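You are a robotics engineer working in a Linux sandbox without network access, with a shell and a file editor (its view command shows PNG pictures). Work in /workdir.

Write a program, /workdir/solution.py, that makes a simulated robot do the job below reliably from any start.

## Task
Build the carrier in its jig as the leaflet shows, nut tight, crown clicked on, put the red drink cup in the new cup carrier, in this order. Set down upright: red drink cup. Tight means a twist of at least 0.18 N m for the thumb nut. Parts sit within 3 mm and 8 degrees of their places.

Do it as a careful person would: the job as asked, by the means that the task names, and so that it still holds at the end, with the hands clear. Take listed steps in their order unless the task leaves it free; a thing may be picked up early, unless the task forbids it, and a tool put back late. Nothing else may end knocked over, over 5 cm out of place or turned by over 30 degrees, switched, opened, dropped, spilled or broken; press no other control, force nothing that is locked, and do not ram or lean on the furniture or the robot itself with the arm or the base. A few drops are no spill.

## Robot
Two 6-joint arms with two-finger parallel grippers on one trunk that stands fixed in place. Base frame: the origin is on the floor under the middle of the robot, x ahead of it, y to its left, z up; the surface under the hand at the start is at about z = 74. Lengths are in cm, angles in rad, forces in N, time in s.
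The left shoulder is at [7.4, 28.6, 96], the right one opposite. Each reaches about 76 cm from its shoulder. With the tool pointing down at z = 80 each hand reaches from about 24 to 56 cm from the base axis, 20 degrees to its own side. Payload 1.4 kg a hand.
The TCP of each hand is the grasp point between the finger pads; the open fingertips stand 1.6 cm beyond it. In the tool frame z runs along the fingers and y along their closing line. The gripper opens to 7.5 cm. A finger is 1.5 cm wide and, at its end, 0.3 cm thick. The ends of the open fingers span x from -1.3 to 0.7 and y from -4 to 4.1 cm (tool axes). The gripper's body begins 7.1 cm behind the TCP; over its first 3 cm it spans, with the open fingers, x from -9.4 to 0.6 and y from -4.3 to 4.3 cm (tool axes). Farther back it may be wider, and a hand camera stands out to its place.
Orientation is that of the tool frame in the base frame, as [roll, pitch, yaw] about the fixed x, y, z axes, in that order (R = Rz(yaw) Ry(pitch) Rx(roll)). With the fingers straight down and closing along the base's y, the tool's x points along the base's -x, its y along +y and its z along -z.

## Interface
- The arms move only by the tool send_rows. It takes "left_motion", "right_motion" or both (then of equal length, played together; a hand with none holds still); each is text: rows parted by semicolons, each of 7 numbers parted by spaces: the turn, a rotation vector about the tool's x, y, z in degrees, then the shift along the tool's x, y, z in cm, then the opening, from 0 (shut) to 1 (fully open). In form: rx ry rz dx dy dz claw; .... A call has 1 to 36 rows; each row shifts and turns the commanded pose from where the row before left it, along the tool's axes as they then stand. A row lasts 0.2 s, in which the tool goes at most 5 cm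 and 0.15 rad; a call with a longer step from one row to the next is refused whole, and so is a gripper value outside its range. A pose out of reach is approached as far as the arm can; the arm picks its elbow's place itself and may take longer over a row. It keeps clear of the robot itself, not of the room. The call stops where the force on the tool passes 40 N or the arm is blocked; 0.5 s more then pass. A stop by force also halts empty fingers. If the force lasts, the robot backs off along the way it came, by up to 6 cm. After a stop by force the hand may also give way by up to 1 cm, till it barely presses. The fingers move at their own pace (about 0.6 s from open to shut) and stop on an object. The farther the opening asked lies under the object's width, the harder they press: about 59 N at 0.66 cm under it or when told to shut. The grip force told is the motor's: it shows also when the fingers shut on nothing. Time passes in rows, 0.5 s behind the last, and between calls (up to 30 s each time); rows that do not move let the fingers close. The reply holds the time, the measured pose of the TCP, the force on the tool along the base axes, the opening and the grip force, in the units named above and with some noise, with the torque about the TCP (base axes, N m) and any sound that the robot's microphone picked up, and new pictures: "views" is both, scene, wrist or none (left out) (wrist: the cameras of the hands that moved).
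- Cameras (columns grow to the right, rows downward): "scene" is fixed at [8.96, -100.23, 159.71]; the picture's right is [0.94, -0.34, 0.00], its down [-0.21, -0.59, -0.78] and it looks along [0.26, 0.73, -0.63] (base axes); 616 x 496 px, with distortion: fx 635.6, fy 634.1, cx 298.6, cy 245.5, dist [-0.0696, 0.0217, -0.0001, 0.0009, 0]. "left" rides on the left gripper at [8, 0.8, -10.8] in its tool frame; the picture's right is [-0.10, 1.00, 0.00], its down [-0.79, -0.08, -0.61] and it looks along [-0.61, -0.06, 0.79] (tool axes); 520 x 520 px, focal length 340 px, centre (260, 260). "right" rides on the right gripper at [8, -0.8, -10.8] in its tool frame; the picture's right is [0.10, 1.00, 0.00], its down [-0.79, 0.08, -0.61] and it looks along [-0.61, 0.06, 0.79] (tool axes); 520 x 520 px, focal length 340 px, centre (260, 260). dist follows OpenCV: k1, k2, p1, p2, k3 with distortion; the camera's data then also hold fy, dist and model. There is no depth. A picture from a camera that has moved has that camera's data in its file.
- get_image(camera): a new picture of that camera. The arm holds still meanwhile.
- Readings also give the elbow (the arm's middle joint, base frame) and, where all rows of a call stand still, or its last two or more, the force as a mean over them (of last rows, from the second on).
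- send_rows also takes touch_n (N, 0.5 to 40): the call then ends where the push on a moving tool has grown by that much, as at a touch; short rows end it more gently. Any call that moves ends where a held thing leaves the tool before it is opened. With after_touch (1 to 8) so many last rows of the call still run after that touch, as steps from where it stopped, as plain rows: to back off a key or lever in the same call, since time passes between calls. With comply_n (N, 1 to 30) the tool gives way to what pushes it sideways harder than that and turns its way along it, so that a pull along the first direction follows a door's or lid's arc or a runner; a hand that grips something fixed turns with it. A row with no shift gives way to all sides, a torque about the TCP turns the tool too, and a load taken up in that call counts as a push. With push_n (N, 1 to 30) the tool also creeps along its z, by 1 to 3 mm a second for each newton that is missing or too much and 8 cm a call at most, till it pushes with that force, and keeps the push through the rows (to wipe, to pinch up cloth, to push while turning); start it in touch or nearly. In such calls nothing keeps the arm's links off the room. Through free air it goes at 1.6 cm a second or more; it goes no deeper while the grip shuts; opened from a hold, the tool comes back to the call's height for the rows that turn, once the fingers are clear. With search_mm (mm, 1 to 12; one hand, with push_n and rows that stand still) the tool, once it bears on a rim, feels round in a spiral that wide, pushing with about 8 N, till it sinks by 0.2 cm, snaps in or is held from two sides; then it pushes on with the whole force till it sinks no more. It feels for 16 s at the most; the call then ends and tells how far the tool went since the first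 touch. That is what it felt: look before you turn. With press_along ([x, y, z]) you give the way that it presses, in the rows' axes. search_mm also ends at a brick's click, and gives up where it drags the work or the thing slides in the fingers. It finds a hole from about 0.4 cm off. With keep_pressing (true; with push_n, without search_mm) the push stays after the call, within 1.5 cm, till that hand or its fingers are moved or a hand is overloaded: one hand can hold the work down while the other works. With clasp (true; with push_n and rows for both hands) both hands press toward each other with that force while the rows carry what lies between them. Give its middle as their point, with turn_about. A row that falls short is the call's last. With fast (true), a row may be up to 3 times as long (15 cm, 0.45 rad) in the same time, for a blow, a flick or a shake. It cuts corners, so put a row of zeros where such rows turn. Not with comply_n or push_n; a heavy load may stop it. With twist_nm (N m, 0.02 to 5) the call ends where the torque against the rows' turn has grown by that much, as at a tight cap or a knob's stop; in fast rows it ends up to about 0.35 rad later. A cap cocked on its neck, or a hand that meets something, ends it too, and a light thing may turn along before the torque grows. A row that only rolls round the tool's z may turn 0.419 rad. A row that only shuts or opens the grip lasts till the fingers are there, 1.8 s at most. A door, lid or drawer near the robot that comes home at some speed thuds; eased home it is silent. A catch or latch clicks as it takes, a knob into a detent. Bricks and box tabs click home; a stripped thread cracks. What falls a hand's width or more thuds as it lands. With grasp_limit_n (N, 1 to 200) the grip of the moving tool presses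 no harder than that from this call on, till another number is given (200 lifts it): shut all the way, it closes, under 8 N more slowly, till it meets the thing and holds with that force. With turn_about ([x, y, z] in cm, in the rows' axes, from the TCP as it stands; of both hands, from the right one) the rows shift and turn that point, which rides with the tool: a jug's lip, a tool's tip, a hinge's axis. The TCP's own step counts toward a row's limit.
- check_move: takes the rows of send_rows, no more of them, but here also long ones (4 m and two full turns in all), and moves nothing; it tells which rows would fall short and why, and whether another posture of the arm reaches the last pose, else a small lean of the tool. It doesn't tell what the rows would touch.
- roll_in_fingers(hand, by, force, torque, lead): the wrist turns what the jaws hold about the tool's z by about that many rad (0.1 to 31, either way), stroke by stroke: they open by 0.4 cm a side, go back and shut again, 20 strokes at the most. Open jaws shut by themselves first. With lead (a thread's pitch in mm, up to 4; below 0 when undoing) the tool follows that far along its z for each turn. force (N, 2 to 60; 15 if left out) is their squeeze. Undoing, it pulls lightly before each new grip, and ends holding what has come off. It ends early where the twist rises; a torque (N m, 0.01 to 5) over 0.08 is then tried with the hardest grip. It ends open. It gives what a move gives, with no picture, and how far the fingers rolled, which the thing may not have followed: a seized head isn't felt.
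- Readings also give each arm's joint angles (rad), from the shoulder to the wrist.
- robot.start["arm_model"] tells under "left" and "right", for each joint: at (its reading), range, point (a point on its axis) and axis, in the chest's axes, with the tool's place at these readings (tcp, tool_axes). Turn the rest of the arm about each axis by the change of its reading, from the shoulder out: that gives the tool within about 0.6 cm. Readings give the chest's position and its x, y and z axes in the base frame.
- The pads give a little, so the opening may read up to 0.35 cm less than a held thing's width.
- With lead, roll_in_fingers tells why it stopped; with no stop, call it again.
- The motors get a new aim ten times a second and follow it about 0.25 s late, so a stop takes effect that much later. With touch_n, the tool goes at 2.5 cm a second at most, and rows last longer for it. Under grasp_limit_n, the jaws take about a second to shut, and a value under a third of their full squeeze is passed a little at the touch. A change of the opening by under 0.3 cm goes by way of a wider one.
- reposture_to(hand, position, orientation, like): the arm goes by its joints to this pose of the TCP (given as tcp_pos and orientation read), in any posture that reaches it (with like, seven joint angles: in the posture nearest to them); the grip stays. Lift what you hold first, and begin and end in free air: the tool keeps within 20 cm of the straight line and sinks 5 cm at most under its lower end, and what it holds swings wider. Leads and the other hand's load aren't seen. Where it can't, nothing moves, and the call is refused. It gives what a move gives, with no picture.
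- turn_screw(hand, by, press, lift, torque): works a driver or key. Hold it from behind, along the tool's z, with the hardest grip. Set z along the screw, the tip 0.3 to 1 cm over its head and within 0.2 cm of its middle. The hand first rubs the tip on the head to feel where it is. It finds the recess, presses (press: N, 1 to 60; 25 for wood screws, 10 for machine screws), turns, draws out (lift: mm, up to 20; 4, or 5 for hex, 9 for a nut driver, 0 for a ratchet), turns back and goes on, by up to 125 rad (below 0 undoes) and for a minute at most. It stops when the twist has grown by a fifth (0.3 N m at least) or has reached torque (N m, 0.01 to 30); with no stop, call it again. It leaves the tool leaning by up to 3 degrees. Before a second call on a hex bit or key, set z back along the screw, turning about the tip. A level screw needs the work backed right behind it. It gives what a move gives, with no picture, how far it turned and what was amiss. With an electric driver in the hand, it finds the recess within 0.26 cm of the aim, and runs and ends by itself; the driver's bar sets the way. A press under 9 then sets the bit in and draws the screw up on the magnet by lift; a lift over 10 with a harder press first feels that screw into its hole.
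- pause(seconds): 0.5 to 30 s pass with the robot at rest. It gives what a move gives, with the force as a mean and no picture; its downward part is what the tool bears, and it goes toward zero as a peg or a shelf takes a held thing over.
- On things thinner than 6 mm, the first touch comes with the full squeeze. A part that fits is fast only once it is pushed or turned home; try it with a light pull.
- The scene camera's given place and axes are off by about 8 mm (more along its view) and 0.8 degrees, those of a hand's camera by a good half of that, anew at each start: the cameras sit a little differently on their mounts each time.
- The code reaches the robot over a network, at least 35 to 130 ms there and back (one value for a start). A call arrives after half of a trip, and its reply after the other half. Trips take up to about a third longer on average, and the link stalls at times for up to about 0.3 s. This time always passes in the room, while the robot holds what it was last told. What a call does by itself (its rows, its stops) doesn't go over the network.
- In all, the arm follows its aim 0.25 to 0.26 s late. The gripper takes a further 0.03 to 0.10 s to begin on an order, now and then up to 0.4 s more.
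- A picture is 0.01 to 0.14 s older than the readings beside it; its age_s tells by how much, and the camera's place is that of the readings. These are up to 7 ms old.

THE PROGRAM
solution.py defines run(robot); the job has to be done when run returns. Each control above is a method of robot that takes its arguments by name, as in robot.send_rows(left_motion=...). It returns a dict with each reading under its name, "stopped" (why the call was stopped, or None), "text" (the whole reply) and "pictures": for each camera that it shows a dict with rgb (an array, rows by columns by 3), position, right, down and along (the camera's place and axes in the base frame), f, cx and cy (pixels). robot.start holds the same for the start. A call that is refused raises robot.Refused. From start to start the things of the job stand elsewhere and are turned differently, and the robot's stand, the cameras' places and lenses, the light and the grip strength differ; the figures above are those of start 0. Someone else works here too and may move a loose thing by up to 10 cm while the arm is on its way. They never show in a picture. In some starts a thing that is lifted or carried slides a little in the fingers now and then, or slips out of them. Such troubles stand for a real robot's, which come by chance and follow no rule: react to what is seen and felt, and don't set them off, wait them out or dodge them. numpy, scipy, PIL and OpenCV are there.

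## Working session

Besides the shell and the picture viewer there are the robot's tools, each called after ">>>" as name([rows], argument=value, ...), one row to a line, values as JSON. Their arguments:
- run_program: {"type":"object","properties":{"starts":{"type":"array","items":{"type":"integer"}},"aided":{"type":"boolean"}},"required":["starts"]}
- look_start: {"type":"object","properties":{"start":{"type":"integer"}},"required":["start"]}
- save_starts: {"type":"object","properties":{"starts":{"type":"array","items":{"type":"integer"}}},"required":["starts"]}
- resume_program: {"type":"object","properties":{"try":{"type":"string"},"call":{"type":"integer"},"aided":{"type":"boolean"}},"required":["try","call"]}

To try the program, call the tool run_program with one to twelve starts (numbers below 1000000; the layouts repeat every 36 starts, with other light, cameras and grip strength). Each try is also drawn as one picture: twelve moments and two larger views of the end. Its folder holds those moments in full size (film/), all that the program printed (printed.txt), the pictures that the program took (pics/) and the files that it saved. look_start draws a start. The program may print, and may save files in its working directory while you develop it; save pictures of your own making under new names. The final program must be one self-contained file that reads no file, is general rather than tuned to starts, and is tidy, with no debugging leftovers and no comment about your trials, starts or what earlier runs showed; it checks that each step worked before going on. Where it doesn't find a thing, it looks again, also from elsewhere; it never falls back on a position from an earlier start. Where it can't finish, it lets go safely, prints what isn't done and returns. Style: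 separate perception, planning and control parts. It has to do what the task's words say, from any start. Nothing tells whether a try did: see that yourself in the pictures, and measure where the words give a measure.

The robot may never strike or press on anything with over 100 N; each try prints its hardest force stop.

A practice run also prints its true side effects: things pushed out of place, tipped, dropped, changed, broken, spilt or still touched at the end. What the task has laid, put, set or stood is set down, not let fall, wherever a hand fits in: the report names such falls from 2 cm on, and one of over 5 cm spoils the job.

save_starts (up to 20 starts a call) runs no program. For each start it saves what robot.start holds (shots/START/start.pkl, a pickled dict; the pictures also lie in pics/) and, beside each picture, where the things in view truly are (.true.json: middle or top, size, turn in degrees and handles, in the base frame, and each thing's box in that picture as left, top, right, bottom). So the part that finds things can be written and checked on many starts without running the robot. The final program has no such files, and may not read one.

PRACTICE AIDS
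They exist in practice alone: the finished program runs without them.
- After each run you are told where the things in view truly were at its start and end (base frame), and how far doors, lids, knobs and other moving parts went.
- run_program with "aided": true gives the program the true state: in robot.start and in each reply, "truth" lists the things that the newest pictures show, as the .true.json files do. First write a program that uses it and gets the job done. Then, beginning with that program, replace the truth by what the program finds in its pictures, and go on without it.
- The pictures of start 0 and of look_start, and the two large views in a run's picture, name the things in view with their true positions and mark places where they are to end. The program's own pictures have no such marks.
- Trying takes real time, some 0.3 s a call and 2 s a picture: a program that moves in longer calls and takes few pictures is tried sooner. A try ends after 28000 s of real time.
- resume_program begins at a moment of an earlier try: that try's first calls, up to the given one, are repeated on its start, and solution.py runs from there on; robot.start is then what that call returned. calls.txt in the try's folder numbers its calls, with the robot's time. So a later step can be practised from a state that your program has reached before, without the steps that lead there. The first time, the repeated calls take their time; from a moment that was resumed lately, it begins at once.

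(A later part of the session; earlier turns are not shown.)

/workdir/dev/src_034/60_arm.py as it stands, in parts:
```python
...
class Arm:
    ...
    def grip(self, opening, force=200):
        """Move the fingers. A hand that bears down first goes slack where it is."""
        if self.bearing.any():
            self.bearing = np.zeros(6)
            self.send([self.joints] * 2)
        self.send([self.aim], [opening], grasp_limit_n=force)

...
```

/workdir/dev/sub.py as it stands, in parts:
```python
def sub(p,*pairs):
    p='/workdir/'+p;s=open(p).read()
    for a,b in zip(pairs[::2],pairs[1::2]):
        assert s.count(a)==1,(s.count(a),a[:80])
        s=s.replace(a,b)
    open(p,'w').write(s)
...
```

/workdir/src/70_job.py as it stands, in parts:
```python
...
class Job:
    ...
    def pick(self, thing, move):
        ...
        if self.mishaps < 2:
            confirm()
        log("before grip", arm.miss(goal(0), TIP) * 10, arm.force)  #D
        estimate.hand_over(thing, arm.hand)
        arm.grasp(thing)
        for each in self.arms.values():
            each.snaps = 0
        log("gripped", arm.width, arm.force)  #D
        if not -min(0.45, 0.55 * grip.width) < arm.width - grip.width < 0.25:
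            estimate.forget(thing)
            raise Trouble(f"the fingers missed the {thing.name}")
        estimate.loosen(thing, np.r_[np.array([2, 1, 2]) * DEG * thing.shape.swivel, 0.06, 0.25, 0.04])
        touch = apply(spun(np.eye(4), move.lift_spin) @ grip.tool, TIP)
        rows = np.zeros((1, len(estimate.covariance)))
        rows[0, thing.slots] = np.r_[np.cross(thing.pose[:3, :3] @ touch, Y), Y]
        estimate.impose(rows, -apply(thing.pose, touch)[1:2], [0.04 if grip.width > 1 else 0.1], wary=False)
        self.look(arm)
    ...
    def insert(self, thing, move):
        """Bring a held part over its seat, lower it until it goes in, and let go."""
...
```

```bash
cd /workdir && cat src/50_plan.py | head -150; grep -n "6.45" src/*.py
```

```text
# ======================================================================================
# Planning: grips, free paths and places to look from
# ======================================================================================

TIP = np.array([0.05, 0.0, 1.7])


@dataclass
class Grip:
    """tool is the tool's pose in the part's frame; the widths are the part's and the fingers' beside it."""
    tool: np.ndarray
    width: float
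    approach: float
    release: float
    cost: float = 0.0


def make_grip(point, yaw, pitch, roll, *widths, cost=0.0):
    """The fingertips meet at point; roll leans the closing line."""
    turn = rot(yaw * DEG * Z) @ rot(roll * DEG * X) @ pointing(0, pitch * DEG)
    point = rot(yaw * DEG * Z) @ point
    return Grip(pose(point - turn @ TIP, turn), *widths, cost + (pitch / 22) ** 2 + (pitch < 0) * 0.3)


def grips(kind, pitches=range(-27, 39, 5)):
    """All the ways to hold a part. Round parts get one heading here, as any other is alike."""
    pitches, sides = (-45, -49) if kind == "cup" else pitches, (-1, 1)
    table = {
        "sole": [((0, 0, 0.7), yaw, 0, *((1.55, 3.6, 2.6) if yaw % 180 else (2.15, 4.2, 3.2))) for yaw in (0, 90, -90)],
        "ballast": [((0, 0, 0.05), yaw, 0, 5.2, 7.0, 6.2) for yaw in (90, -90)],
        "magnet": [((0, 0, 1.0), 0, 0, 1.6, 3.4, 2.0)],
        "shell": [((0, 5.16 * side, 2.65), 0, 0, 0.4, 2.0, 1.4) for side in sides],
        "washer": [((0, 0, -0.3), 0, 0, 3.2, 5.0, 4.0)],
        "nut": [((0, 0, 0.35), 0, 0, 2.6, 4.4, 3.4)],
        "crown": [((0, 3.6 * side, 2.75), 0, -19 * side, 0.9, 2.6, 2.0) for side in sides],
        "cup": [((-1.0, 0, 3.0), 0, 0, 6.45, FULL_OPENING, FULL_OPENING)],
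    }
    return [make_grip(np.array(point), yaw, pitch, roll, *widths)
            for point, yaw, roll, *widths in table[kind] for pitch in pitches]


def slant(tools):
    """The level way that a hand draws back for each cm it rises. One that reaches in under a rim goes along its fingers."""
    return (tools[..., :3, 2] / tools[..., 2, 2:3] - Z) * ramp(tools[..., 2, :1], 0.58, 0.66)


def gripper_points(hand, width):
    """Points on the fingers, the gripper's body and the camera, in tool axes."""
    points = []
    for z in (1.7, 1.2, 0.7, 0.2, -0.4, -1.0, -1.8, -2.7, -3.8, -5.0):
        back = np.interp(z, (-5, -2.7, 0.25, 1.7), (-6.3, -4.4, -1.96, -0.57))
        thick = np.interp(z, (-5, -1, 1.7), (2.4, 0.78, 0.32))
        for x in np.linspace(back, 0.5, 3 + int(-back / 1.2)):
            points += [(x, side * (width / 2 + y), z) for side in (-1, 1) for y in (0, thick)]
    points += itertools.product((-9.4, -6, -3, 0.6), (-4.6, -1.5, 1.5, 4.6), (-7.1, -10))
    return np.vstack([points, camera_mount(hand)[:3, 3] + list(itertools.product((-2, 2), repeat=3))])


@dataclass
class Move:
    """One way to carry a part: who holds it how, and how its frame is spun about its axis at both ends."""
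    hand: str
    grip: Grip
    lift_spin: float
    set_spin: float
    cost: float


class Planner:
    RISE = 6.0
    LEANS = np.array([43, 36, 25, 0, -20, -29, -35]) * DEG
    YAWS = np.arange(-180, 180, 20) * DEG

    def __init__(self, estimate):
        self.estimate, self.margin = estimate, 0.3

    def clearance(self, points, ignore=(), table=True):
        """How far these points (base frame) stay from the table and all resting things."""
        points = points.reshape(-1, 3)
        least = points[:, 2].min() - TABLE if table else 9.0
        for shape, place in [(t.shape, t.pose) for t in self.estimate.known() if not t.holder and t not in ignore]:
            near = points[(points[:, 2] < place[2, 3] + shape.height + 4.5)
                          & (np.hypot(*(points[:, :2] - place[:2, 3]).T) < 1.45 * shape.radius + 4)]
            if len(near):
                local = apply(inverse(place), near)
                least = min(least, *(-solid.depth(local).max() for solid in shape.solids))
        return least

    def room(self, hand, joints):
        """The angle left to the joints' limits or, at 10 cm a radian, to the robot's body."""
        kinematics = self.estimate.kinematics[hand]
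        return np.minimum(kinematics.room(joints), np.nan_to_num(kinematics.body_gap(kinematics.forward(joints)) - self.margin) / 10)

    def strain(self, hand, tools):
        """How awkward tool poses are for an arm; infinite where it cannot take them."""
        joints = self.estimate.readings(hand, tools)
        room = self.room(hand, joints)
        stretch = np.maximum(1.0 - joints[..., 2], 0)
        eyes = (tools @ camera_mount(hand))[..., :3, 3]
        blind = behind_deck(eyes, (tools @ pose(TIP))[..., :3, 3] - eyes, 1.0)
        cost = 5 * stretch ** 2 + 0.25 * joints[..., 5] ** 2 + 2 * (joints[..., 4] - np.pi / 2) ** 2 + blind
        return np.where(room > 0.05, cost + 0.05 / (abs(room) + 0.02), np.inf)

    def easiest(self, hand, tools, thing, width, need, extra=0.0):
        """Of a stack of tool poses, the cost and the index of the easiest one to come down on; thing is no obstacle."""
        costs = self.strain(hand, tools) + extra
        ways = Z + slant(tools)
        costs += 0.15 * sum(self.strain(hand, shifted(tools, self.RISE * way)) for way in (0.5 * Z, ways))
        points, best = gripper_points(hand, width), (np.inf, 0)
        for i in np.argsort(costs):
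            if costs[i] >= best[0]:
                break
            swept = apply(tools[i], points) + np.array([0, 0.8, 2])[:, None, None] * ways[i]
            room = self.clearance(swept[swept[..., 2] > swept[0, :, 2].min() + 0.3], [thing])
            if room > need:
                best = min(best, (costs[i] + 6 * max(0.5 - room, 0), i))
        return best

    def spins(self, thing, lifting):
        """The turns about its axis that leave a thing as it is. The washer's ledge leaves room on two sides only."""
        board = self.estimate["crown board"]
        board = board.last if board.pose is None else board.pose
        if thing.name == "washer" and lifting and board is not None and thing.pose[2, 3] > TABLE + 0.9 and gap(thing.pose, board) < 13:
            return heading(board) - heading(thing.pose) + np.array([0, -12, 12, -24, 24, 180, 168, 192]) * DEG
        return np.arange(0, 2 * np.pi - 1e-6, thing.shape.period or 10 * DEG)

    def moves(self, thing, start, goal):
        """The ways to carry a thing from start to goal in one grip, best first.

        To keep the cup level on its way, the wrist stays rolled to one side."""
        found, lifts, sets = [], self.spins(thing, True), self.spins(thing, False)
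        starts, goals = (np.array([spun(place, spin) for spin in spins]) for place, spins in ((start, lifts), (goal, sets)))
        for hand, grip, side in itertools.product(HANDS, grips(thing.kind), (1, -1) if thing.name == "cup" else (0,)):
            ends = starts @ grip.tool, goals @ grip.tool
            barred = [np.where(side * self.estimate.readings(hand, tools)[:, 5] < 0, np.inf, 0) for tools in ends]
            cost, first = self.easiest(hand, ends[0], thing if lean(start) < 15 * DEG else None, grip.approach, 0.1, barred[0])
            if cost < np.inf:
                more, last = self.easiest(hand, ends[1], thing, grip.release, 0.0, barred[1])
                if more < np.inf:
                    found.append(Move(hand, grip, lifts[first], sets[last], 0.5 * cost + more + grip.cost))
        return sorted(found, key=lambda move: move.cost)

    def any_grips(self, thing):
        """The ways to take up a thing that leans or is hemmed in, however it is then held; the easiest first."""
        if thing.toppled:
            found = [Move(hand, grip, 0.0, 0.0, cost) for cost, hand, grip in self.toppled_grips(thing, range(-75, 91, 15))]
        else:
            spins, found = self.spins(thing, True), []
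src/50_plan.py:38:        "cup": [((-1.0, 0, 3.0), 0, 0, 6.45, FULL_OPENING, FULL_OPENING)],
```

```bash
cd /workdir && cat src/20_parts.py; cat dev/build.py
```

```text
# ======================================================================================
# What the parts and the gripper look like, and where the parts belong
# ======================================================================================

TABLE = 74.0
APRON = 20.5  # from the table's front edge to the middle of the jig


class Outline:
    """A convex level contour: points on it, their outward normals, and bounding lines."""

    def __init__(self, points, normals, at, radius=None, corners=()):
        self.points, self.normals, self.at, self.radius = points + at, normals, np.array(at, float), radius
        self.corners = corners
        angles = np.arange(24) * 15 * DEG
        self.sides = np.c_[np.cos(angles), np.sin(angles)]
        self.reach = (self.points @ self.sides.T).max(0)


def circle(radius, at=(0, 0)):
    count = int(np.clip(radius * 20, 20, 72))
    angles = (np.arange(count) + 0.5) * 2 * np.pi / count
    normals = np.c_[np.cos(angles), np.sin(angles)]
    return Outline(radius * normals, normals, at, radius)


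def box(length, width, at=(0, 0), corner=0.0):
    points, normals = [], []
    for normal, half, side in (((1, 0), length / 2, width), ((0, 1), width / 2, length)):
        count = int(np.clip(side * 4, 3, 22))
        along = ((np.arange(count) + 0.5) / count - 0.5) * (side - 2 * corner)
        row = half * np.array(normal) + along[:, None] * normal[::-1]
        points += [row, -row]
        normals += [np.tile(normal, (count, 1)), -np.tile(normal, (count, 1))]
    corners = [] if corner else [np.array(signs) * (length, width) / 2 for signs in itertools.product((-1, 1), repeat=2)]
    return Outline(np.vstack(points), np.vstack(normals).astype(float), at, corners=corners)


def cut_circle(radius, width):
    """A circle with two flats that face along x."""
    arcs, flats = circle(radius), box(width, 2 * np.sqrt(radius ** 2 - width ** 2 / 4))
    on_arc, on_flat = abs(arcs.points[:, 0]) < width / 2, flats.normals[:, 0] != 0
    return Outline(np.vstack([arcs.points[on_arc], flats.points[on_flat]]),
                   np.vstack([arcs.normals[on_arc], flats.normals[on_flat]]), (0, 0))


@dataclass
class Solid:
    """An outline drawn up from one height to another, growing by flare on the way.

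    tone tells how its inside differs from what surrounds it in a picture."""
    outline: Outline
    bottom: float
    top: float
    tone: str = None
    holes: tuple = ()
    flare: float = 0.0
    creases: bool = True
    weight: float = 1.0
    clear: bool = False

    def __post_init__(self):
        slope = self.flare / (self.top - self.bottom)
        sides = np.c_[self.outline.sides, np.full(len(self.outline.sides), -slope)]
        self.slope = slope
        self.normals = np.vstack([sides, Z, -Z])
        self.offsets = np.r_[self.outline.reach - slope * self.bottom, self.top, -self.bottom]

    def depth(self, points):
        """How far points lie inside it (below zero: outside)."""
        depth = (self.offsets - points @ self.normals.T).min(-1)
        for hole in self.holes:
            depth = np.minimum(depth, -(hole.offsets - points @ hole.normals.T)[..., :-2].min(-1)
                               + 9 * (points[..., 2] < hole.bottom - 1e-3))
        return depth

    def span(self, points, rays, margin):
        """Where the lines from points along rays enter and leave it."""
        left, rate = self.offsets + margin - points @ self.normals.T, rays @ self.normals.T
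        at = left / np.where(abs(rate) < 1e-9, 1e-9, rate)
        return np.where(rate < 0, at, 0).max(1), np.where(rate >= 0, at, 1e3).min(1)

    def hides(self, points, eye):
        rays = unit(eye - points)
        enter, leave = self.span(points, rays, -0.05)
        length = leave - enter
        for hole in self.holes:
            hole_enter, hole_leave = hole.span(points, rays, 0.03)
            length -= np.maximum(np.minimum(leave, hole_leave) - np.maximum(enter, hole_enter), 0)
        return length > 0.03

    def contours(self, eye):
        """Its edges as seen from eye: (points, tangents, outward directions, tone, weight)."""
        outline, found = self.outline, []
        for z, up in ((self.bottom, -1), (self.top, 1)):
            points, tangents, side = self.rim(z)
            cap_shows, side_shows = (eye[2] - z) * up > 0, ((eye - points) * side).sum(1) > 0
            profile, crease = side_shows != cap_shows, side_shows & cap_shows & self.creases
            out = side + up * Z
            found.append((points[profile], tangents[profile], out[profile], self.tone, 1.0))
            found.append((points[crease], tangents[crease], out[crease], "any", 0.4))
            for hole in self.holes:
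                if cap_shows and hole.bottom <= z <= hole.top and hole.tone:
                    points, tangents, side = hole.rim(z)
                    keep = np.ones(len(points), bool)
                    for other in self.holes:
                        keep &= (other is hole) | (other.depth(points - up * 0.2 * Z) < -0.05)
                    found.append((points[keep], tangents[keep], side[keep], hole.tone, -0.7))
        count = int(np.clip((self.top - self.bottom) * 3.5, 0, 10))
        rises = (np.arange(count) + 0.5) / max(count, 1) * (self.top - self.bottom)
        for corner in outline.corners:
            faces = np.sign(corner) * (eye[:2] - outline.at - corner) > 0
            if faces[0] != faces[1]:
                points = np.r_[outline.at + corner, self.bottom] + rises[:, None] * Z
                out = np.r_[np.sign(corner), 0]
                found.append((points, np.tile(Z, (count, 1)), np.tile(out, (count, 1)), self.tone, 1.0))
        if outline.radius:
            toward = eye[:2] - outline.at
            cosine = (outline.radius + self.slope * (eye[2] - self.bottom)) / max(np.hypot(*toward), 1e-6)
            for sign in (-1, 1) if abs(cosine) < 0.97 else ():
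                out = rot((np.arctan2(toward[1], toward[0]) + sign * np.arccos(cosine)) * Z) @ X
                tangent = Z + self.slope * out
                points = np.r_[outline.at, self.bottom] + outline.radius * out + rises[:, None] * tangent
                found.append((points, np.tile(tangent, (count, 1)), np.tile(out, (count, 1)), self.tone, 1.0))
        return [(*contour[:4], contour[4] * self.weight) for contour in found if self.tone]

    def rim(self, z):
        outline, count = self.outline, len(self.outline.points)
        points = np.c_[outline.points + outline.normals * self.slope * (z - self.bottom), np.full(count, z)]
        tangents = np.c_[-outline.normals[:, 1], outline.normals[:, 0], np.zeros(count)]
        return points, tangents, np.c_[outline.normals, np.full(count, -self.slope)]


@dataclass
class Shape:
    """A part, with its origin in the middle of its underside. Turned by period it looks the same.

    One that may topple has a waist: the height at which it is held across. Reversible, it has no top side.
    swivel tells how readily it turns in the fingers."""
    solids: list
    radius: float
    height: float
    period: float = 0.0
    colour: str = None
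    waist: float = None
    reversible: bool = False
    swivel: float = 1.0

    def __post_init__(self):
        self.points = np.vstack([solid.rim(z)[0][::3] for solid in self.solids for z in (solid.bottom, solid.top)])

    def turns(self, step):
        """The headings at which it looks different, so far apart along its rim."""
        return np.arange(-self.period / 2, self.period / 2, step / self.radius) if self.period else [0.0]

    @property
    def flat(self):
        """The jig and the boards, on which other things lie."""
        return self.radius > 7


SHAPES = {
    "jig": Shape([Solid(box(15.02, 15.02, corner=1.0), 0.15, 1.5, "blue", (
        Solid(circle(5.2), 1.2, 1.5, "dark"), Solid(box(2.4, 1.05, (6.3, 0)), 1.2, 1.5)))],
        7.5, 1.5, np.pi / 2, "blue"),
    "sole board": Shape([Solid(box(24, 26, corner=0.8), 0, 1.2, "dark", creases=False)], 13, 1.2, np.pi),
    "crown board": Shape([Solid(box(24, 15, corner=0.8), 0, 1.2, "dark", creases=False)], 10, 1.2, np.pi),
    "sole": Shape([Solid(circle(5.03), 0.15, 0.4, "brown"),
                   Solid(box(1.57, 2.16), 0.4, 2.63, "any", weight=0.6),
                   Solid(circle(0.4), 2.65, 5.0, "any", creases=False),
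                   Solid(box(0.7, 0.8, (5.35, 0)), 0.2, 0.4, "any", creases=False, weight=0.7),
                   Solid(box(0.96, 0.8, (6.15, 0)), 0.2, 2.33, "any", weight=0.6)], 5.0, 5.1, 2 * np.pi, "brown"),
    "ballast": Shape([Solid(cut_circle(4.32, 5.22), 0.05, 0.95, "any", (
        Solid(circle(0.855, (0, 2.62)), 0, 1.0, "any"), Solid(circle(0.855, (0, -2.62)), 0, 1.0, "any"),
        Solid(box(1.74, 2.34), 0, 1.0, "any")))], 4.3, 1.0, np.pi),
    "magnet": Shape([Solid(circle(0.79), 0.1, 1.91, "red", creases=False)], 0.8, 2.0, 0, "red", 1.0, True),
    "shell": Shape([Solid(circle(5.355), 0.1, 4.0, "light", (
        Solid(circle(4.96), 2.5, 4.0, "any"), Solid(circle(4.96), 0, 2.25))),
        Solid(circle(4.96), 2.25, 2.54, "none", (Solid(circle(0.44), 2.25, 2.54, "dark"),), creases=False)], 5.36, 4.0),
    "washer": Shape([Solid(circle(1.6), 0.06, 0.34, "green", (Solid(circle(0.47), 0, 0.4, "any"),), creases=False)],
                    1.6, 0.4, colour="green"),
    "nut": Shape([Solid(circle(0.79), 0, 0.58, "any", (Solid(circle(0.46), 0, 0.5, "any"),), weight=0.8),
                  Solid(circle(1.365), 0.58, 1.56, "gold", (Solid(circle(0.44), 0.6, 1.6, "any"),), creases=False)],
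                 1.35, 1.6, 0, "gold", 1.05),
    "crown": Shape([Solid(circle(4.89), 0.1, 1.42, "light"),
                    Solid(circle(4.13), 1.42, 3.6, "any", (Solid(circle(3.0), 2.6, 3.6, "any", flare=0.78),), flare=-0.1),
                    Solid(circle(3.0), 2.4, 2.6, "any", creases=False, weight=0.6)], 4.89, 3.6),
    "cup": Shape([Solid(circle(2.85), 0.25, 6.0, "dark", flare=0.47, creases=False),
                  Solid(circle(4.13), 8.09, 8.15, "dark", (Solid(circle(3.6), 8, 9),), creases=False, weight=0.7),
                  Solid(circle(3.5), 6.0, 8.1, None, (Solid(circle(3.4), 6.0, 8.1, flare=0.25),), flare=0.35, clear=True)],
                 3.85, 8.2, colour="drink", swivel=0.15),
}
DRINK_LEVEL, DRINK_RADIUS = 6.0, 3.25


@dataclass
class Seat:
    """Where a part belongs on its base, and heights over that: it is free of all from clear on, meets its guide at
    entry, is caught in it below caught, is let go at rest, and is put in below home. play is its room to the sides."""
    base: str
    offset: tuple
    clear: float
    entry: float
    caught: float
    rest: float
    home: float
    play: float


SEATS = {
    "sole": Seat("jig", (0, 0, 1.2), 0.8, 0.3, 0.19, -0.3, 0.22, 0.2),
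    "ballast": Seat("sole", (0, 0, 0.4), 4.7, 2.25, 1.85, -0.2, 0.35, 0.075),
    "magnet 1": Seat("ballast", (0, 2.61, 0), 1.0, 1.0, 0.82, -0.1, 0.5, 0.05),
    "magnet 2": Seat("ballast", (0, -2.61, 0), 1.0, 1.0, 0.82, -0.1, 0.5, 0.05),
    "shell": Seat("sole", (0, 0, 0.4), 4.7, 2.45, 2.05, -0.2, 0.3, 0.04),
    "washer": Seat("shell", (0, 0, 2.5), 2.2, 2.2, 1.8, 0.4, 0.5, 0.05),
    "nut": Seat("shell", (0, 0, 3.0), 1.7, 1.7, 1.3, 0.6, 1.2, 0.05),
    "crown": Seat("shell", (0, 0, 2.6), 2.1, 1.4, 1.0, -0.1, 0.6, 0.09),
    "cup": Seat("crown", (0, 0, 2.6), 1.0, 0.9, 0.7, 0.0, 0.6, 0.4),
}


def seat_height(name):
    return seat_height(SEATS[name].base) + SEATS[name].offset[2] if name in SEATS else TABLE


# The right hand's camera and the contours of its fingers, in tool axes; the left hand is its mirror image.
# A contour runs from the finger's outer base over its tip to its inner base; y counts from the pad.
CAMERA = pose((7.97, -0.78, -10.77), Rotation.from_matrix(np.array(
    [[0.0975, 0.9952, 0.0], [-0.7869, 0.0772, -0.6122], [-0.6093, 0.0596, 0.7907]]).T).as_matrix())
FINGERS = np.array([
    [(0.57, -2.31, -4.89), (0.54, -0.71, -0.99), (0.43, -0.26, 1.95), (0.46, 0.04, 1.75),
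     (-0.57, 0.04, 1.75), (-1.96, 0.01, 0.42), (-4.43, -0.13, -2.67)],
    [(0.61, 2.51, -5.24), (0.57, 0.80, -1.0), (0.41, 0.41, 1.99), (0.48, 0.06, 1.71),
     (-0.56, 0.05, 1.68), (-1.96, 0.05, 0.07), (-4.34, 0.19, -2.75)]])
FULL_OPENING = 7.5


def camera_mount(hand):
    return CAMERA if hand == "right" else np.diag([1, -1, 1, 1]) @ CAMERA @ np.diag([-1, 1, 1, 1])


def finger_contours(hand, width):
    contours = FINGERS + np.array([-1, 1])[:, None, None] * width / 2 * Y
    return contours if hand == "right" else contours * [1, -1, 1]
import glob,sys,json
src=''.join(open(f).read() for f in sorted(glob.glob('/workdir/src/[0-9]*.py')))
if 'final' in sys.argv:
    src=''.join(l for l in src.splitlines(True) if not l.rstrip().endswith('#D'))
else:
    src+=open('/workdir/dev/hooks.py').read()
    json.dump(dict(a.split('=') for a in sys.argv[1:] if '=' in a),open('/workdir/dev/cfg.json','w'))
compile(src,'solution.py','exec')
open('/workdir/solution.py','w').write(src)
```

```bash
cd /workdir && python3 - <<'E'
import sys; sys.path.insert(0,'dev')
from sub import sub
sub('src/70_job.py','arm.width - grip.width < 0.25:','arm.width - grip.width < max(0.25, 0.06 * grip.width):')
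E
python3 dev/build.py && python3 -c "import solution" && cp -r src dev/src_035 && cat src/60_arm.py && sed -n 150,360p src/50_plan.py
```

```text
# ======================================================================================
# Control: one soft arm
# ======================================================================================

class Trouble(Exception):
    """A step did not work as planned."""


class Arm:
    """Drives an arm by its joints. Friction makes each joint stop short of its aim, so the aim leads by that lag."""

    LAG = np.array([0.35, 1.35, 0.9, 1.35, 0.95, 0.8]) * DEG
    MOST_LAG = np.array([1.1, 3.4, 2.7, 3.3, 2.4, 2.1]) * DEG
    STIFFNESS = np.array([80, 80, 80, 10, 10, 10.0])

    def __init__(self, robot, estimate, planner, hand):
        self.robot, self.estimate, self.planner, self.hand = robot, estimate, planner, hand
        self.kinematics = estimate.kinematics[hand]
        self.aim, self.bearing, self.sure, self.played = self.kinematics.zero, np.zeros(6), False, 0
        self.lag = {1: self.LAG.copy(), -1: self.LAG.copy()}
        self.opening, self.snaps = FULL_OPENING, 0
        self.note(robot.start)

    @property
    def joints(self):
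        return self.estimate.joints[self.hand]

    @property
    def tool(self):
        return self.estimate.tool(self.hand)

    def note(self, reply):
        self.reply = reply
        self.snaps += any(sound in str(reply.get("heard")) for sound in ("snap", "click"))
        self.width, self.force = reply[f"{self.hand}_width"], np.array(reply[f"{self.hand}_force"])
        self.torque = np.array(reply[f"{self.hand}_torque"])
        self.estimate.moved(self.hand, np.array(reply[f"{self.hand}_joint angles"])[Kinematics.JOINTS])

    def call(self, control, **arguments):
        """Use one of the robot's controls. Where that is cut short, the robot's aim is no longer known."""
        try:
            self.note(getattr(self.robot, control)(**arguments))
            why = self.reply["stopped"] or self.shortfall()
        except self.robot.Refused as refusal:
            why = str(refusal)
        if why:
            self.aim, self.bearing, self.sure = self.joints, np.zeros(6), False
            self.planner.margin += 0.4 * ("robot's body" in why)
            raise Trouble(why)

    def shortfall(self):
        """What the robot tells of rows that it could not reach, unless they were only off by a slight turn."""
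        told = " ".join(str(text) for key, text in self.reply.items() if "out of reach" in key)
        misses = np.array(re.findall(r"short by ([\d.]+) cm and ([\d.]+) rad", told), float)
        self.sure = self.sure and not told
        return None if len(misses) and (misses < (0.15, 0.08)).all() else told

    def send(self, aims, openings=None, **options):
        """Play joint aims, one a row."""
        openings = [self.opening] * len(aims) if openings is None else openings
        rows, last = [], self.kinematics.forward(self.aim)
        for aim, opening in zip(aims, openings):
            aim = np.clip(aim, self.kinematics.low + [0, 0, 0.27, 0, 0, 0] + 0.004, self.kinematics.high - 0.004)
            twist = twist_between(last, self.kinematics.forward(aim))
            count = int(max(np.linalg.norm(twist[:3]) / 0.125, np.linalg.norm(twist[3:]) / 4.1)) + 1
            for share in np.arange(1, count + 1) / count:
                tool = self.kinematics.forward(self.aim + share * (aim - self.aim))
                step, last = inverse(last) @ tool, tool
                numbers = [*rotvec(step) / DEG, *step[:3, 3], np.clip(opening / FULL_OPENING, 0, 1)]
                rows.append(" ".join(f"{number:.5f}" for number in numbers))
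            self.aim, self.opening = aim, opening
        self.played += len(rows)
        for first in range(0, len(rows), 36):
            self.call("send_rows", **{f"{self.hand}_motion": ";".join(rows[first:first + 36])}, **options)

    def anchor(self):
        """Make the robot's aim known again, by sending it to where the arm is. Only in free air."""
        self.aim = np.clip(self.joints, self.kinematics.low + 0.02, self.kinematics.high - 0.02)
        tool = self.kinematics.forward(self.aim)
        self.call("reposture_to", hand=self.hand, position=tool[:3, 3].tolist(), like=np.insert(self.aim, 2, 0).tolist(),
                  orientation=Rotation.from_matrix(tool[:3, :3]).as_euler("xyz").tolist())
        self.sure, self.played = True, 0

    def lead(self, path, least=0.1 * DEG):
        """The aims that draw the joints along a path, and the way that each joint last goes."""
        at, aim, way, aims = self.joints.copy(), self.aim - self.bearing, np.zeros(6), []
        for joints in path:
            for sign in (1, -1):
                going = sign * (joints - at) > least
                aim[going], at[going], way[going] = (joints + sign * self.lag[sign])[going], joints[going], sign
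            aims.append(aim.copy())
        return aims, way

    def spring(self, joints, press):
        """How far beyond the springy joints to aim, so that the fingertips bear down with this force."""
        tip = apply(self.kinematics.forward(joints), TIP)
        return -press * self.kinematics.jacobian(joints, tip)[5] / 100 / self.STIFFNESS

    def follow(self, path, hold=0, learn=True, press=0.0):
        """Go along joint readings, one a row. The hand bears down by press until its next move."""
        if not np.isfinite(path).all():
            raise Trouble("a pose is out of reach")
        before = self.joints
        aims, way = self.lead(path)
        if press:
            aims = [aim + self.spring(joints, press) for aim, joints in zip(aims, path)]
        self.bearing = self.spring(path[-1], press)
        self.send(aims + aims[-1:] * hold)
        if learn:
            for sign in (1, -1):
                seen = np.clip(sign * (self.aim - self.joints), -0.6 * DEG, self.MOST_LAG)
                moved = (way == sign) & (abs(self.joints - before) > 0.2 * DEG)
                self.lag[sign][moved] += 0.6 * (seen - self.lag[sign])[moved]
                stuck = (way == sign) & ~moved
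                self.lag[sign][stuck] = np.minimum(self.lag[sign] + 0.08 * DEG, self.MOST_LAG)[stuck]

    def paced(self, path, speed):
        """The path thinned out to rows of about speed cm, with a gentle start and end."""
        path = np.vstack([self.joints, path])
        tools = [self.kinematics.forward(joints) for joints in path]
        twists = np.array([twist_between(a, b) for a, b in zip(tools, tools[1:])])
        lengths = np.maximum(np.linalg.norm(twists[:, 3:], axis=1), 28 * np.linalg.norm(twists[:, :3], axis=1)) + 1e-6
        ways = unit(twists[:, 3:])
        corners = np.r_[0, (ways[1:] * ways[:-1]).sum(1) < 0.7] * (lengths > 0.1)
        along = np.r_[0, np.cumsum(lengths + 0.8 * speed * corners)]
        phase = np.linspace(0, 1, int(1.25 * along[-1] / speed) + 3)[1:]
        marks = along[-1] * (phase - 0.25 * np.sin(2 * np.pi * phase) / (2 * np.pi))
        return np.array([np.interp(marks, along, column) for column in path.T]).T

    def travel(self, goal, speed=3.0):
        """Go to a tool pose over whatever lies between. Over many rows the robot's aim strays from the one reckoned here."""
        if not self.sure or (self.played > 250 and not self.estimate.load(self.hand)):
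            self.anchor()
        path = self.planner.route(self.hand, goal, max(self.width, self.opening))
        if path is None:
            raise Trouble("there is no free way")
        self.follow(self.paced(path, speed), hold=1)

    def slide(self, goal, speed=1.0, learn=True):
        """Go straight to a tool pose."""
        path = self.planner.line(self.hand, self.tool, goal, 0.5)
        if not np.isfinite(path).all():
            raise Trouble("a pose is out of reach")
        self.follow(self.paced(path, speed), hold=2, learn=learn)

    def step(self, goal, learn=True):
        self.follow(self.estimate.readings(self.hand, goal)[None], hold=2, learn=learn)

    def miss(self, goal, point):
        """From where the goal has a point of the tool to where that point is."""
        return apply(self.tool, point) - apply(goal, point)

    def creep(self, goal, point, tolerance, tries=3):
        """Come down on a pose in short steps, so that no joint turns back, until a point of the tool is on its mark."""
        for attempt in range(tries):
            for rise in (0.9, 0.6, 0.35, 0.15, 0.0)[attempt == 0:]:
                self.step(shifted(goal, rise * Z))
            log("   creep", self.miss(goal, point) * 10)  #D
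            if np.linalg.norm(self.miss(goal, point)[:2]) < tolerance:
                return

    def touch_down(self, goal):
        """Go down through a pose until something bears the tool or its load. False if nothing does, down to the table."""
        self.slide(shifted(goal, 0.3 * Z), speed=0.6)
        for depth in np.arange(0.1, apply(goal, TIP)[2] - TABLE + 1.8, 0.25):
            self.step(shifted(goal, -depth * Z), learn=False)
            if self.miss(goal, TIP)[2] + depth > 0.6:
                return True
        return False

    def grip(self, opening, force=200):
        """Move the fingers. A hand that bears down first goes slack where it is."""
        if self.bearing.any():
            self.bearing = np.zeros(6)
            self.send([self.joints] * 2)
        self.send([self.aim], [opening], grasp_limit_n=force)

    def grasp(self, thing):
        """Shut the fingers on a thing; lightly on the cup, whose thin wall would dent."""
        self.grip(0, 12 if thing.name == "cup" else 200)

    def push(self, force):
        """Bear down on the fingertips with this much more force."""
        more = self.spring(self.joints, force)
        self.send([self.aim + share * more for share in (0.25, 0.5, 0.75, 1, 1, 1)])

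    def picture(self):
        self.send([self.aim], views="wrist")
        return Picture(self.reply["pictures"][self.hand], self.hand, self.width)


class Winder:
    """Turns the thumb nut with the fingertips of one hand. A spin tells how the hand is turned about the stud."""

    def __init__(self, arm, nut, move):
        self.arm, self.nut, self.grip, self.idle = arm, nut, move.grip, []

    def goal(self, spin, rise=0.0):
        return pose(self.nut.pose[:3, 3] + rise * Z, rot(spin * Z)) @ self.grip.tool

    def take(self, spin, force):
        """Centre the open fingers on the nut and shut them."""
        for tolerance in (0.18, 0.18, 0.4, 0.4):
            if np.linalg.norm(self.arm.miss(self.goal(spin), TIP)) > tolerance:
                self.arm.step(self.goal(spin))
        log("  take", self.arm.miss(self.goal(spin), TIP) * 10)  #D
        self.arm.grip(0, force)
        if abs(self.arm.width - self.grip.width) > 0.5:
            raise Trouble("the fingers missed the nut")

    def turn(self, first, last, press):
        """Turn while bearing down. Tells the twist against the turn at its end, over what the nut's free run takes."""
        arm, spins = self.arm, np.linspace(first, last, int(abs(first - last) / (7 * DEG)) + 2)
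        spins = spins[1:] if arm.bearing.any() else np.r_[first, spins]
        path = arm.estimate.readings(arm.hand, np.array([self.goal(spin, -0.1) for spin in spins]))
        arm.follow(path, hold=1, learn=False, press=press)
        log("  twist", last / DEG, arm.torque[2], (arm.aim - arm.joints)[5] / DEG, arm.width, arm.force, arm.miss(self.goal(last), TIP) * 10)  #D
        return np.sign(first - last) * arm.torque[2] - (np.median(self.idle) if len(self.idle) > 2 else 0.08)

    def run(self, first, last, press):
        """A quick stroke of the free nut."""
        twist = self.turn(first, last, press)
        self.idle.append(self.arm.torque[2])
        return twist

    def wind(self, first, last, press, limit):
        """A stroke in short steps, which ends where the twist reaches a limit. Tells the twist."""
        way, spin, twist, loaded = np.sign(last - first), first, 0.0, 0.0
        while way * (last - spin) > 0 and loaded < 25 * DEG and twist < limit:
            step = 8 * DEG if twist < 0.07 else max((limit - twist) / 8, 1.5 * DEG)
            twist, spin, loaded = self.turn(spin, spin + way * step, press), spin + way * step, loaded + step * (twist >= 0.15)
        return twist
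            spins, found = self.spins(thing, True), []
            starts = np.array([spun(thing.pose, spin) for spin in spins])
            for hand, grip in itertools.product(HANDS, grips(thing.kind, range(-47, 64, 5))):
                cost, first = self.easiest(hand, starts @ grip.tool, None, grip.approach, 0.0)
                found.append(Move(hand, grip, spins[first], 0.0, cost + grip.cost))
        return sorted((move for move in found if move.cost < np.inf), key=lambda move: move.cost)

    def free_spots(self, thing, near, count):
        """Some points of the bare table, between its edge and the leaflet; the roomiest and nearest first."""
        spots, chosen, reach, middle = [], [], thing.shape.radius + 1.0, self.estimate["jig"].pose[0, 3]
        patch = disc(reach, 0.8) + 0.6 * Z
        for x, y in itertools.product(np.arange(max(25, middle - APRON + 6), middle + 3, 2.0), np.arange(-44, 45, 2.0)):
            room = self.clearance(patch + (x, y, TABLE), [thing], table=False)
            if room > 0.5:
                spots.append((np.hypot(x - near[0], y - near[1]) + 4 * max(3 - room, 0), x, y))
        for _, x, y in sorted(spots):
            if len(chosen) < count and all(np.hypot(x - other[0], y - other[1]) > 5 for other in chosen):
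                chosen.append(np.array([x, y, TABLE]))
        return chosen

    def relay(self, thing, goal):
        """A move to a place on the table from which another grip or hand takes the thing to its goal."""
        options = []
        for spot in self.free_spots(thing, (36, goal[1, 3] / 2 + thing.pose[1, 3] / 4), 10):
            for turn in (heading(thing.pose), heading(goal))[:2 if thing.shape.period else 1]:
                place = pose(spot, rot(turn * Z))
                first = len(options) < 3 and gap(place, thing.pose) > 3 and self.moves(thing, thing.pose, place)
                second = first and self.moves(thing, place, goal)
                if second:
                    costs = first[0].cost, second[0].cost
                    options.append((max(costs), sum(costs), first[0], place))
        return min(options, key=lambda option: option[0])[1:] if options else (np.inf, None, None)

    def landings(self, thing, held, axes, spots):
        """Tool poses that put a held thing on the table: at each spot, with the given axes turned to each heading."""
        points = apply(pose(turn=axes) @ held, thing.shape.points)
        foot = np.r_[points.mean(0)[:2], points[:, 2].min()]
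        return np.array([pose(spot, rot(yaw * Z)) @ pose(-foot, axes) for spot in spots for yaw in self.YAWS])

    def aside(self, thing):
        """A tool pose that sets a held thing down on the table, as level as can be; None if there is none."""
        tool, place = self.estimate.tool(thing.holder), self.estimate.place(thing)
        spots = self.free_spots(thing, place[:2, 3], 8)
        for share in (1, 0.5, 0) if spots else ():
            axes = rot(share * np.cross(place[:3, 2], Z)) @ tool[:3, :3]
            tools = self.landings(thing, thing.pose, axes, spots)
            far = 0.1 * np.linalg.norm(tools[:, :2, 3] - tool[:2, 3], axis=1) + (1 - tools[:, :3, 1] @ tool[:3, 1])
            cost, best = self.easiest(thing.holder, tools, thing, 2 * thing.shape.radius * (thing.shape.radius < 4.5) + 2, 0.0, far)
            if cost < np.inf:
                return tools[best]
        return None

    def leaning(self, thing, place, pitch, turn=0.0):
        """Tool poses that take a toppled part across its waist or, at a quarter turn, end to end. The hand leans by pitch."""
        waist = apply(place, (thing.shape.height / 2 if turn else thing.shape.waist) * Z)
        foot = apply(place, thing.shape.points)[:, 2].min()
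        along, tools = np.arctan2(place[1, 2], place[0, 2]) + turn, []
        for yaw in (along, along + np.pi) if abs(place[2, 2]) < 0.96 else self.YAWS:
            axes = pointing(yaw, pitch)
            tip = waist + 0.55 * axes[:, 2]
            tip[2] = max(tip[2], foot + 0.08 + 0.55 * abs(np.sin(pitch)))
            tools.append(pose(tip - axes @ TIP, axes))
        return np.array(tools)

    def toppled_grips(self, thing, turns=(0, 90)):
        """The grips that fit round a toppled part: (cost, hand, grip). Fingers that shut on it askew turn it square."""
        for hand, pitch, turn in itertools.product(HANDS, self.LEANS, turns if abs(thing.pose[2, 2]) < 0.3 else (0,)):
            tools = self.leaning(thing, thing.pose, pitch, turn * DEG)
            sizes, shares = (2 * thing.shape.radius, thing.shape.height), np.abs([np.cos(turn * DEG), np.sin(turn * DEG)])
            width, span = sizes[shares.argmax()], shares @ sizes
            for group in tools[:, None] if len(tools) == 2 else [tools]:
                for spare in (1.6, 0.8):
                    cost, best = self.easiest(hand, group, thing, span + spare, 0.06 * spare)
                    if cost < np.inf:
                        yield cost + 3 * (1.6 - spare), hand, Grip(inverse(thing.pose) @ group[best], width, span + spare, width + 1.6)
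                        break

    def tumble(self, thing):
        """A move that turns a toppled part toward upright by leaning the hand, and the tool's pose to let go at.

        One such move turns it by a quarter at most: from upside down onto its side, or from there upright.
        Where that cannot be, it brings the part to a roomier place."""
        options = []
        for (cost, hand, grip), last in itertools.product(self.toppled_grips(thing), self.LEANS):
            tilt = lean(pose(turn=pointing(0, last)) @ inverse(grip.tool)) / DEG
            tilt = min(tilt, 180 - tilt) if thing.shape.reversible else tilt
            left = tilt / 6 if tilt < 25 else 12 + abs(tilt - 90) / 6 if 70 < tilt < 108 else 30 if tilt > 170 else np.inf
            options.append((0.3 * cost + left, hand, grip, last, 70 < tilt < 108))
        spots, best = self.free_spots(thing, (thing.pose[:2, 3] + (34, 0)) / 2, 8), (np.inf, None, None)
        for cost, hand, grip, last, lying in sorted(options, key=lambda option: option[0]):
            if cost >= best[0] or not spots:
                break
            held = inverse(grip.tool)
            tools = self.landings(thing, held, pointing(0, last), spots)
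            more, index = self.easiest(hand, tools, thing, grip.release, 0.1, self.raising(thing, tools @ held) if lying else 0.0)
            if cost + 0.3 * more < best[0]:
                best = cost + 0.3 * more, Move(hand, grip, 0, 0, cost), tools[index]
        return best[1:]

    def raising(self, thing, places):
        """How awkward it would be to begin standing a part up that lies at each of these places."""
        tools = np.array([[self.leaning(thing, place, pitch)[side] for place in places] for pitch, side in ((36 * DEG, 1), (-35 * DEG, 0))])
        return np.min([self.strain(hand, stack) for hand in HANDS for stack in tools], axis=0)

    def stroke(self, place, height, busy):
        """A move that turns the fingertips clockwise about the vertical over a place, if as easy with the busy hand."""
        found = []
        for hand, pitch, half in itertools.product(HANDS, range(0, 31, 2), (50 * DEG, 35 * DEG)):
            grip = make_grip(height * Z, 0, pitch, 0, 2.6, 4.2, 4.2)
            outward = np.arctan2(*(place[:3, 3] - self.estimate.kinematics[hand].base)[1::-1])
            tools = np.array([pose(place[:3, 3] + rise * Z, rot((outward + share * half) * Z)) @ grip.tool
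                              for rise in (0, 3) for share in (-1, 0, 1)])
            cost = self.strain(hand, tools).mean() + (pitch / 10) ** 2 - half + 0.4 * (hand != busy)
            found.append(Move(hand, grip, outward + half, outward - half, cost))
        return min(found, key=lambda move: move.cost)

    def view(self, hand, point, distance, pitches=range(0, 36, 5), headings=(0, -20, 20, -45, 45)):
        """A tool pose whose camera has the point in the free part of its picture; None if there is none."""
        base = self.estimate.kinematics[hand].base
        outward, options = np.arctan2(*(point - base)[1::-1]), []
        for pitch, turn, far in itertools.product(pitches, headings, (1, 1.15, 1.35)):
            axes = pointing(outward + turn * DEG, pitch * DEG)
            eye = point - far * distance * axes @ [-np.sin(15 * DEG), 0, np.cos(15 * DEG)]
            tool = pose(eye - axes @ camera_mount(hand)[:3, 3], axes)
            options.append((0.4 * self.strain(hand, tool) + (pitch / 20) ** 2 + (turn / 45) ** 2 + 5 * (far - 1), tool))
        for cost, tool in sorted(options, key=lambda option: option[0]):
            if cost < np.inf and self.clearance(apply(tool, gripper_points(hand, FULL_OPENING))) > 2.5:
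                return tool
        return None

    def line(self, hand, start, goal, step=1.0):
        """Joint readings along the straight way between two tool poses."""
        twist = twist_between(start, goal)
        count = int(max(np.linalg.norm(twist[3:]), 25 * np.linalg.norm(twist[:3])) / step) + 1
        return self.estimate.readings(hand, np.array([nudged(start, twist * (i + 1) / count) for i in range(count)]))

    def across(self, hand, first, last, load):
        """Joint readings from one tool pose to another: by the joints, but with no dip and no tipping of the load."""
        estimate = self.estimate
        ends = estimate.readings(hand, np.array([first, last]))
        shares = np.linspace(0, 1, int(np.ptp(ends, axis=0).max() / 0.025) + 2)[:, None]
        plain = ends[0] + shares * (ends[1] - ends[0])
        tools = estimate.tool(hand, plain)
        if load:
            axes = unit((first @ load.pose)[:3, 2] * (1 - shares) + (last @ load.pose)[:3, 2] * shares)
            for tool, axis in zip(tools, axes):
                tool[:3, :3] = rot(np.cross((tool @ load.pose)[:3, 2], axis)) @ tool[:3, :3]
        tools[:, 2, 3] = np.maximum(tools[:, 2, 3], first[2, 3] + shares[:, 0] * (last[2, 3] - first[2, 3]))
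        level = estimate.readings(hand, tools)
        for share in (1, 0.5, 0):
            joints = plain + share * np.nan_to_num(level - plain)
            if (self.room(hand, joints) > -0.02).all() and abs(np.diff(joints, axis=0)).max() < 0.12:
                return joints
        return None

    def route(self, hand, goal, width):
        """Joint readings along a free way to a tool pose: up, across and down. None if there is none.

        The arm sags on its way and things may have been moved, so all but short hops go high over everything."""
        estimate = self.estimate
        start, body, load = estimate.tool(hand), gripper_points(hand, width), estimate.load(hand)
        if load:
            body = np.vstack([body, apply(load.pose, load.shape.points)])
        if self.room(hand, estimate.readings(hand, goal)) < -0.02:
            return None
        floors = [apply(end, body)[:, 2].min() for end in (start, goal)]
        cramped = min(1.5, *(0.8 * self.clearance(apply(end, body)) for end in (start, goal)))
        cup, best = load is not None and load.name == "cup", (-np.inf, None)
        if gap(start, goal) < 6:
            wanted, levels = cramped, (0, 3.5, 5, 6.5, 8, 10, 12, 15)
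        else:
            wanted, levels = 2.5 + 1.5 * cup, (8 if load else 10, 10, 12, 15, 6.5, 5, 0)
        for level in levels:
            ends = [self.raised(hand, end, TABLE + level - floor) for end, floor in zip((start, goal), floors)]
            across = self.across(hand, *ends, load)
            if across is None:
                continue
            tools = estimate.tool(hand, across)
            if cup and max(map(lean, tools @ load.pose)) > 16 * DEG:
                continue
            room = self.clearance(apply(tools[::2], body))
            path = np.vstack([self.line(hand, start, ends[0]), across, self.line(hand, ends[1], goal)])
            if np.isfinite(path).all() and room > best[0] + 0.05:
                best = room, path
            if best[0] >= wanted - 1e-3:
                break
        log("   route", round(best[0], 1), wanted, level)  #D
        return best[1] if best[0] > min(0.3, cramped) - 1e-3 else None

    def drawn_back(self, hand, tool, rise):
        """The tool drawn off what it has let go, by up to rise. From under a rim it goes flatter than its fingers point."""
        for share, flat in ((1, 0.6), (1, 0.3), (0.7, 0.6), (1, 0), (0.7, 0), (0.4, 0)):
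            back = shifted(tool, share * rise * (Z + slant(tool) - flat * min(np.linalg.norm(slant(tool)), 1) * Z))
            if self.room(hand, self.estimate.readings(hand, back)) > 0.02:
                return back
        return self.raised(hand, tool, rise)

    def raised(self, hand, tool, rise):
        """The tool lifted by up to rise, drawn in or out where the arm needs that."""
        inward = unit((self.estimate.kinematics[hand].base - tool[:3, 3]) * [1, 1, 0])
        for share, draw in itertools.product((1, 0.7, 0.4), (0, 0.4, 0.8, -0.4, -0.8)):
            higher = shifted(tool, share * max(rise, 0) * (Z + draw * inward))
            if self.room(hand, self.estimate.readings(hand, higher)) > 0.02:
                return higher
        return tool
```

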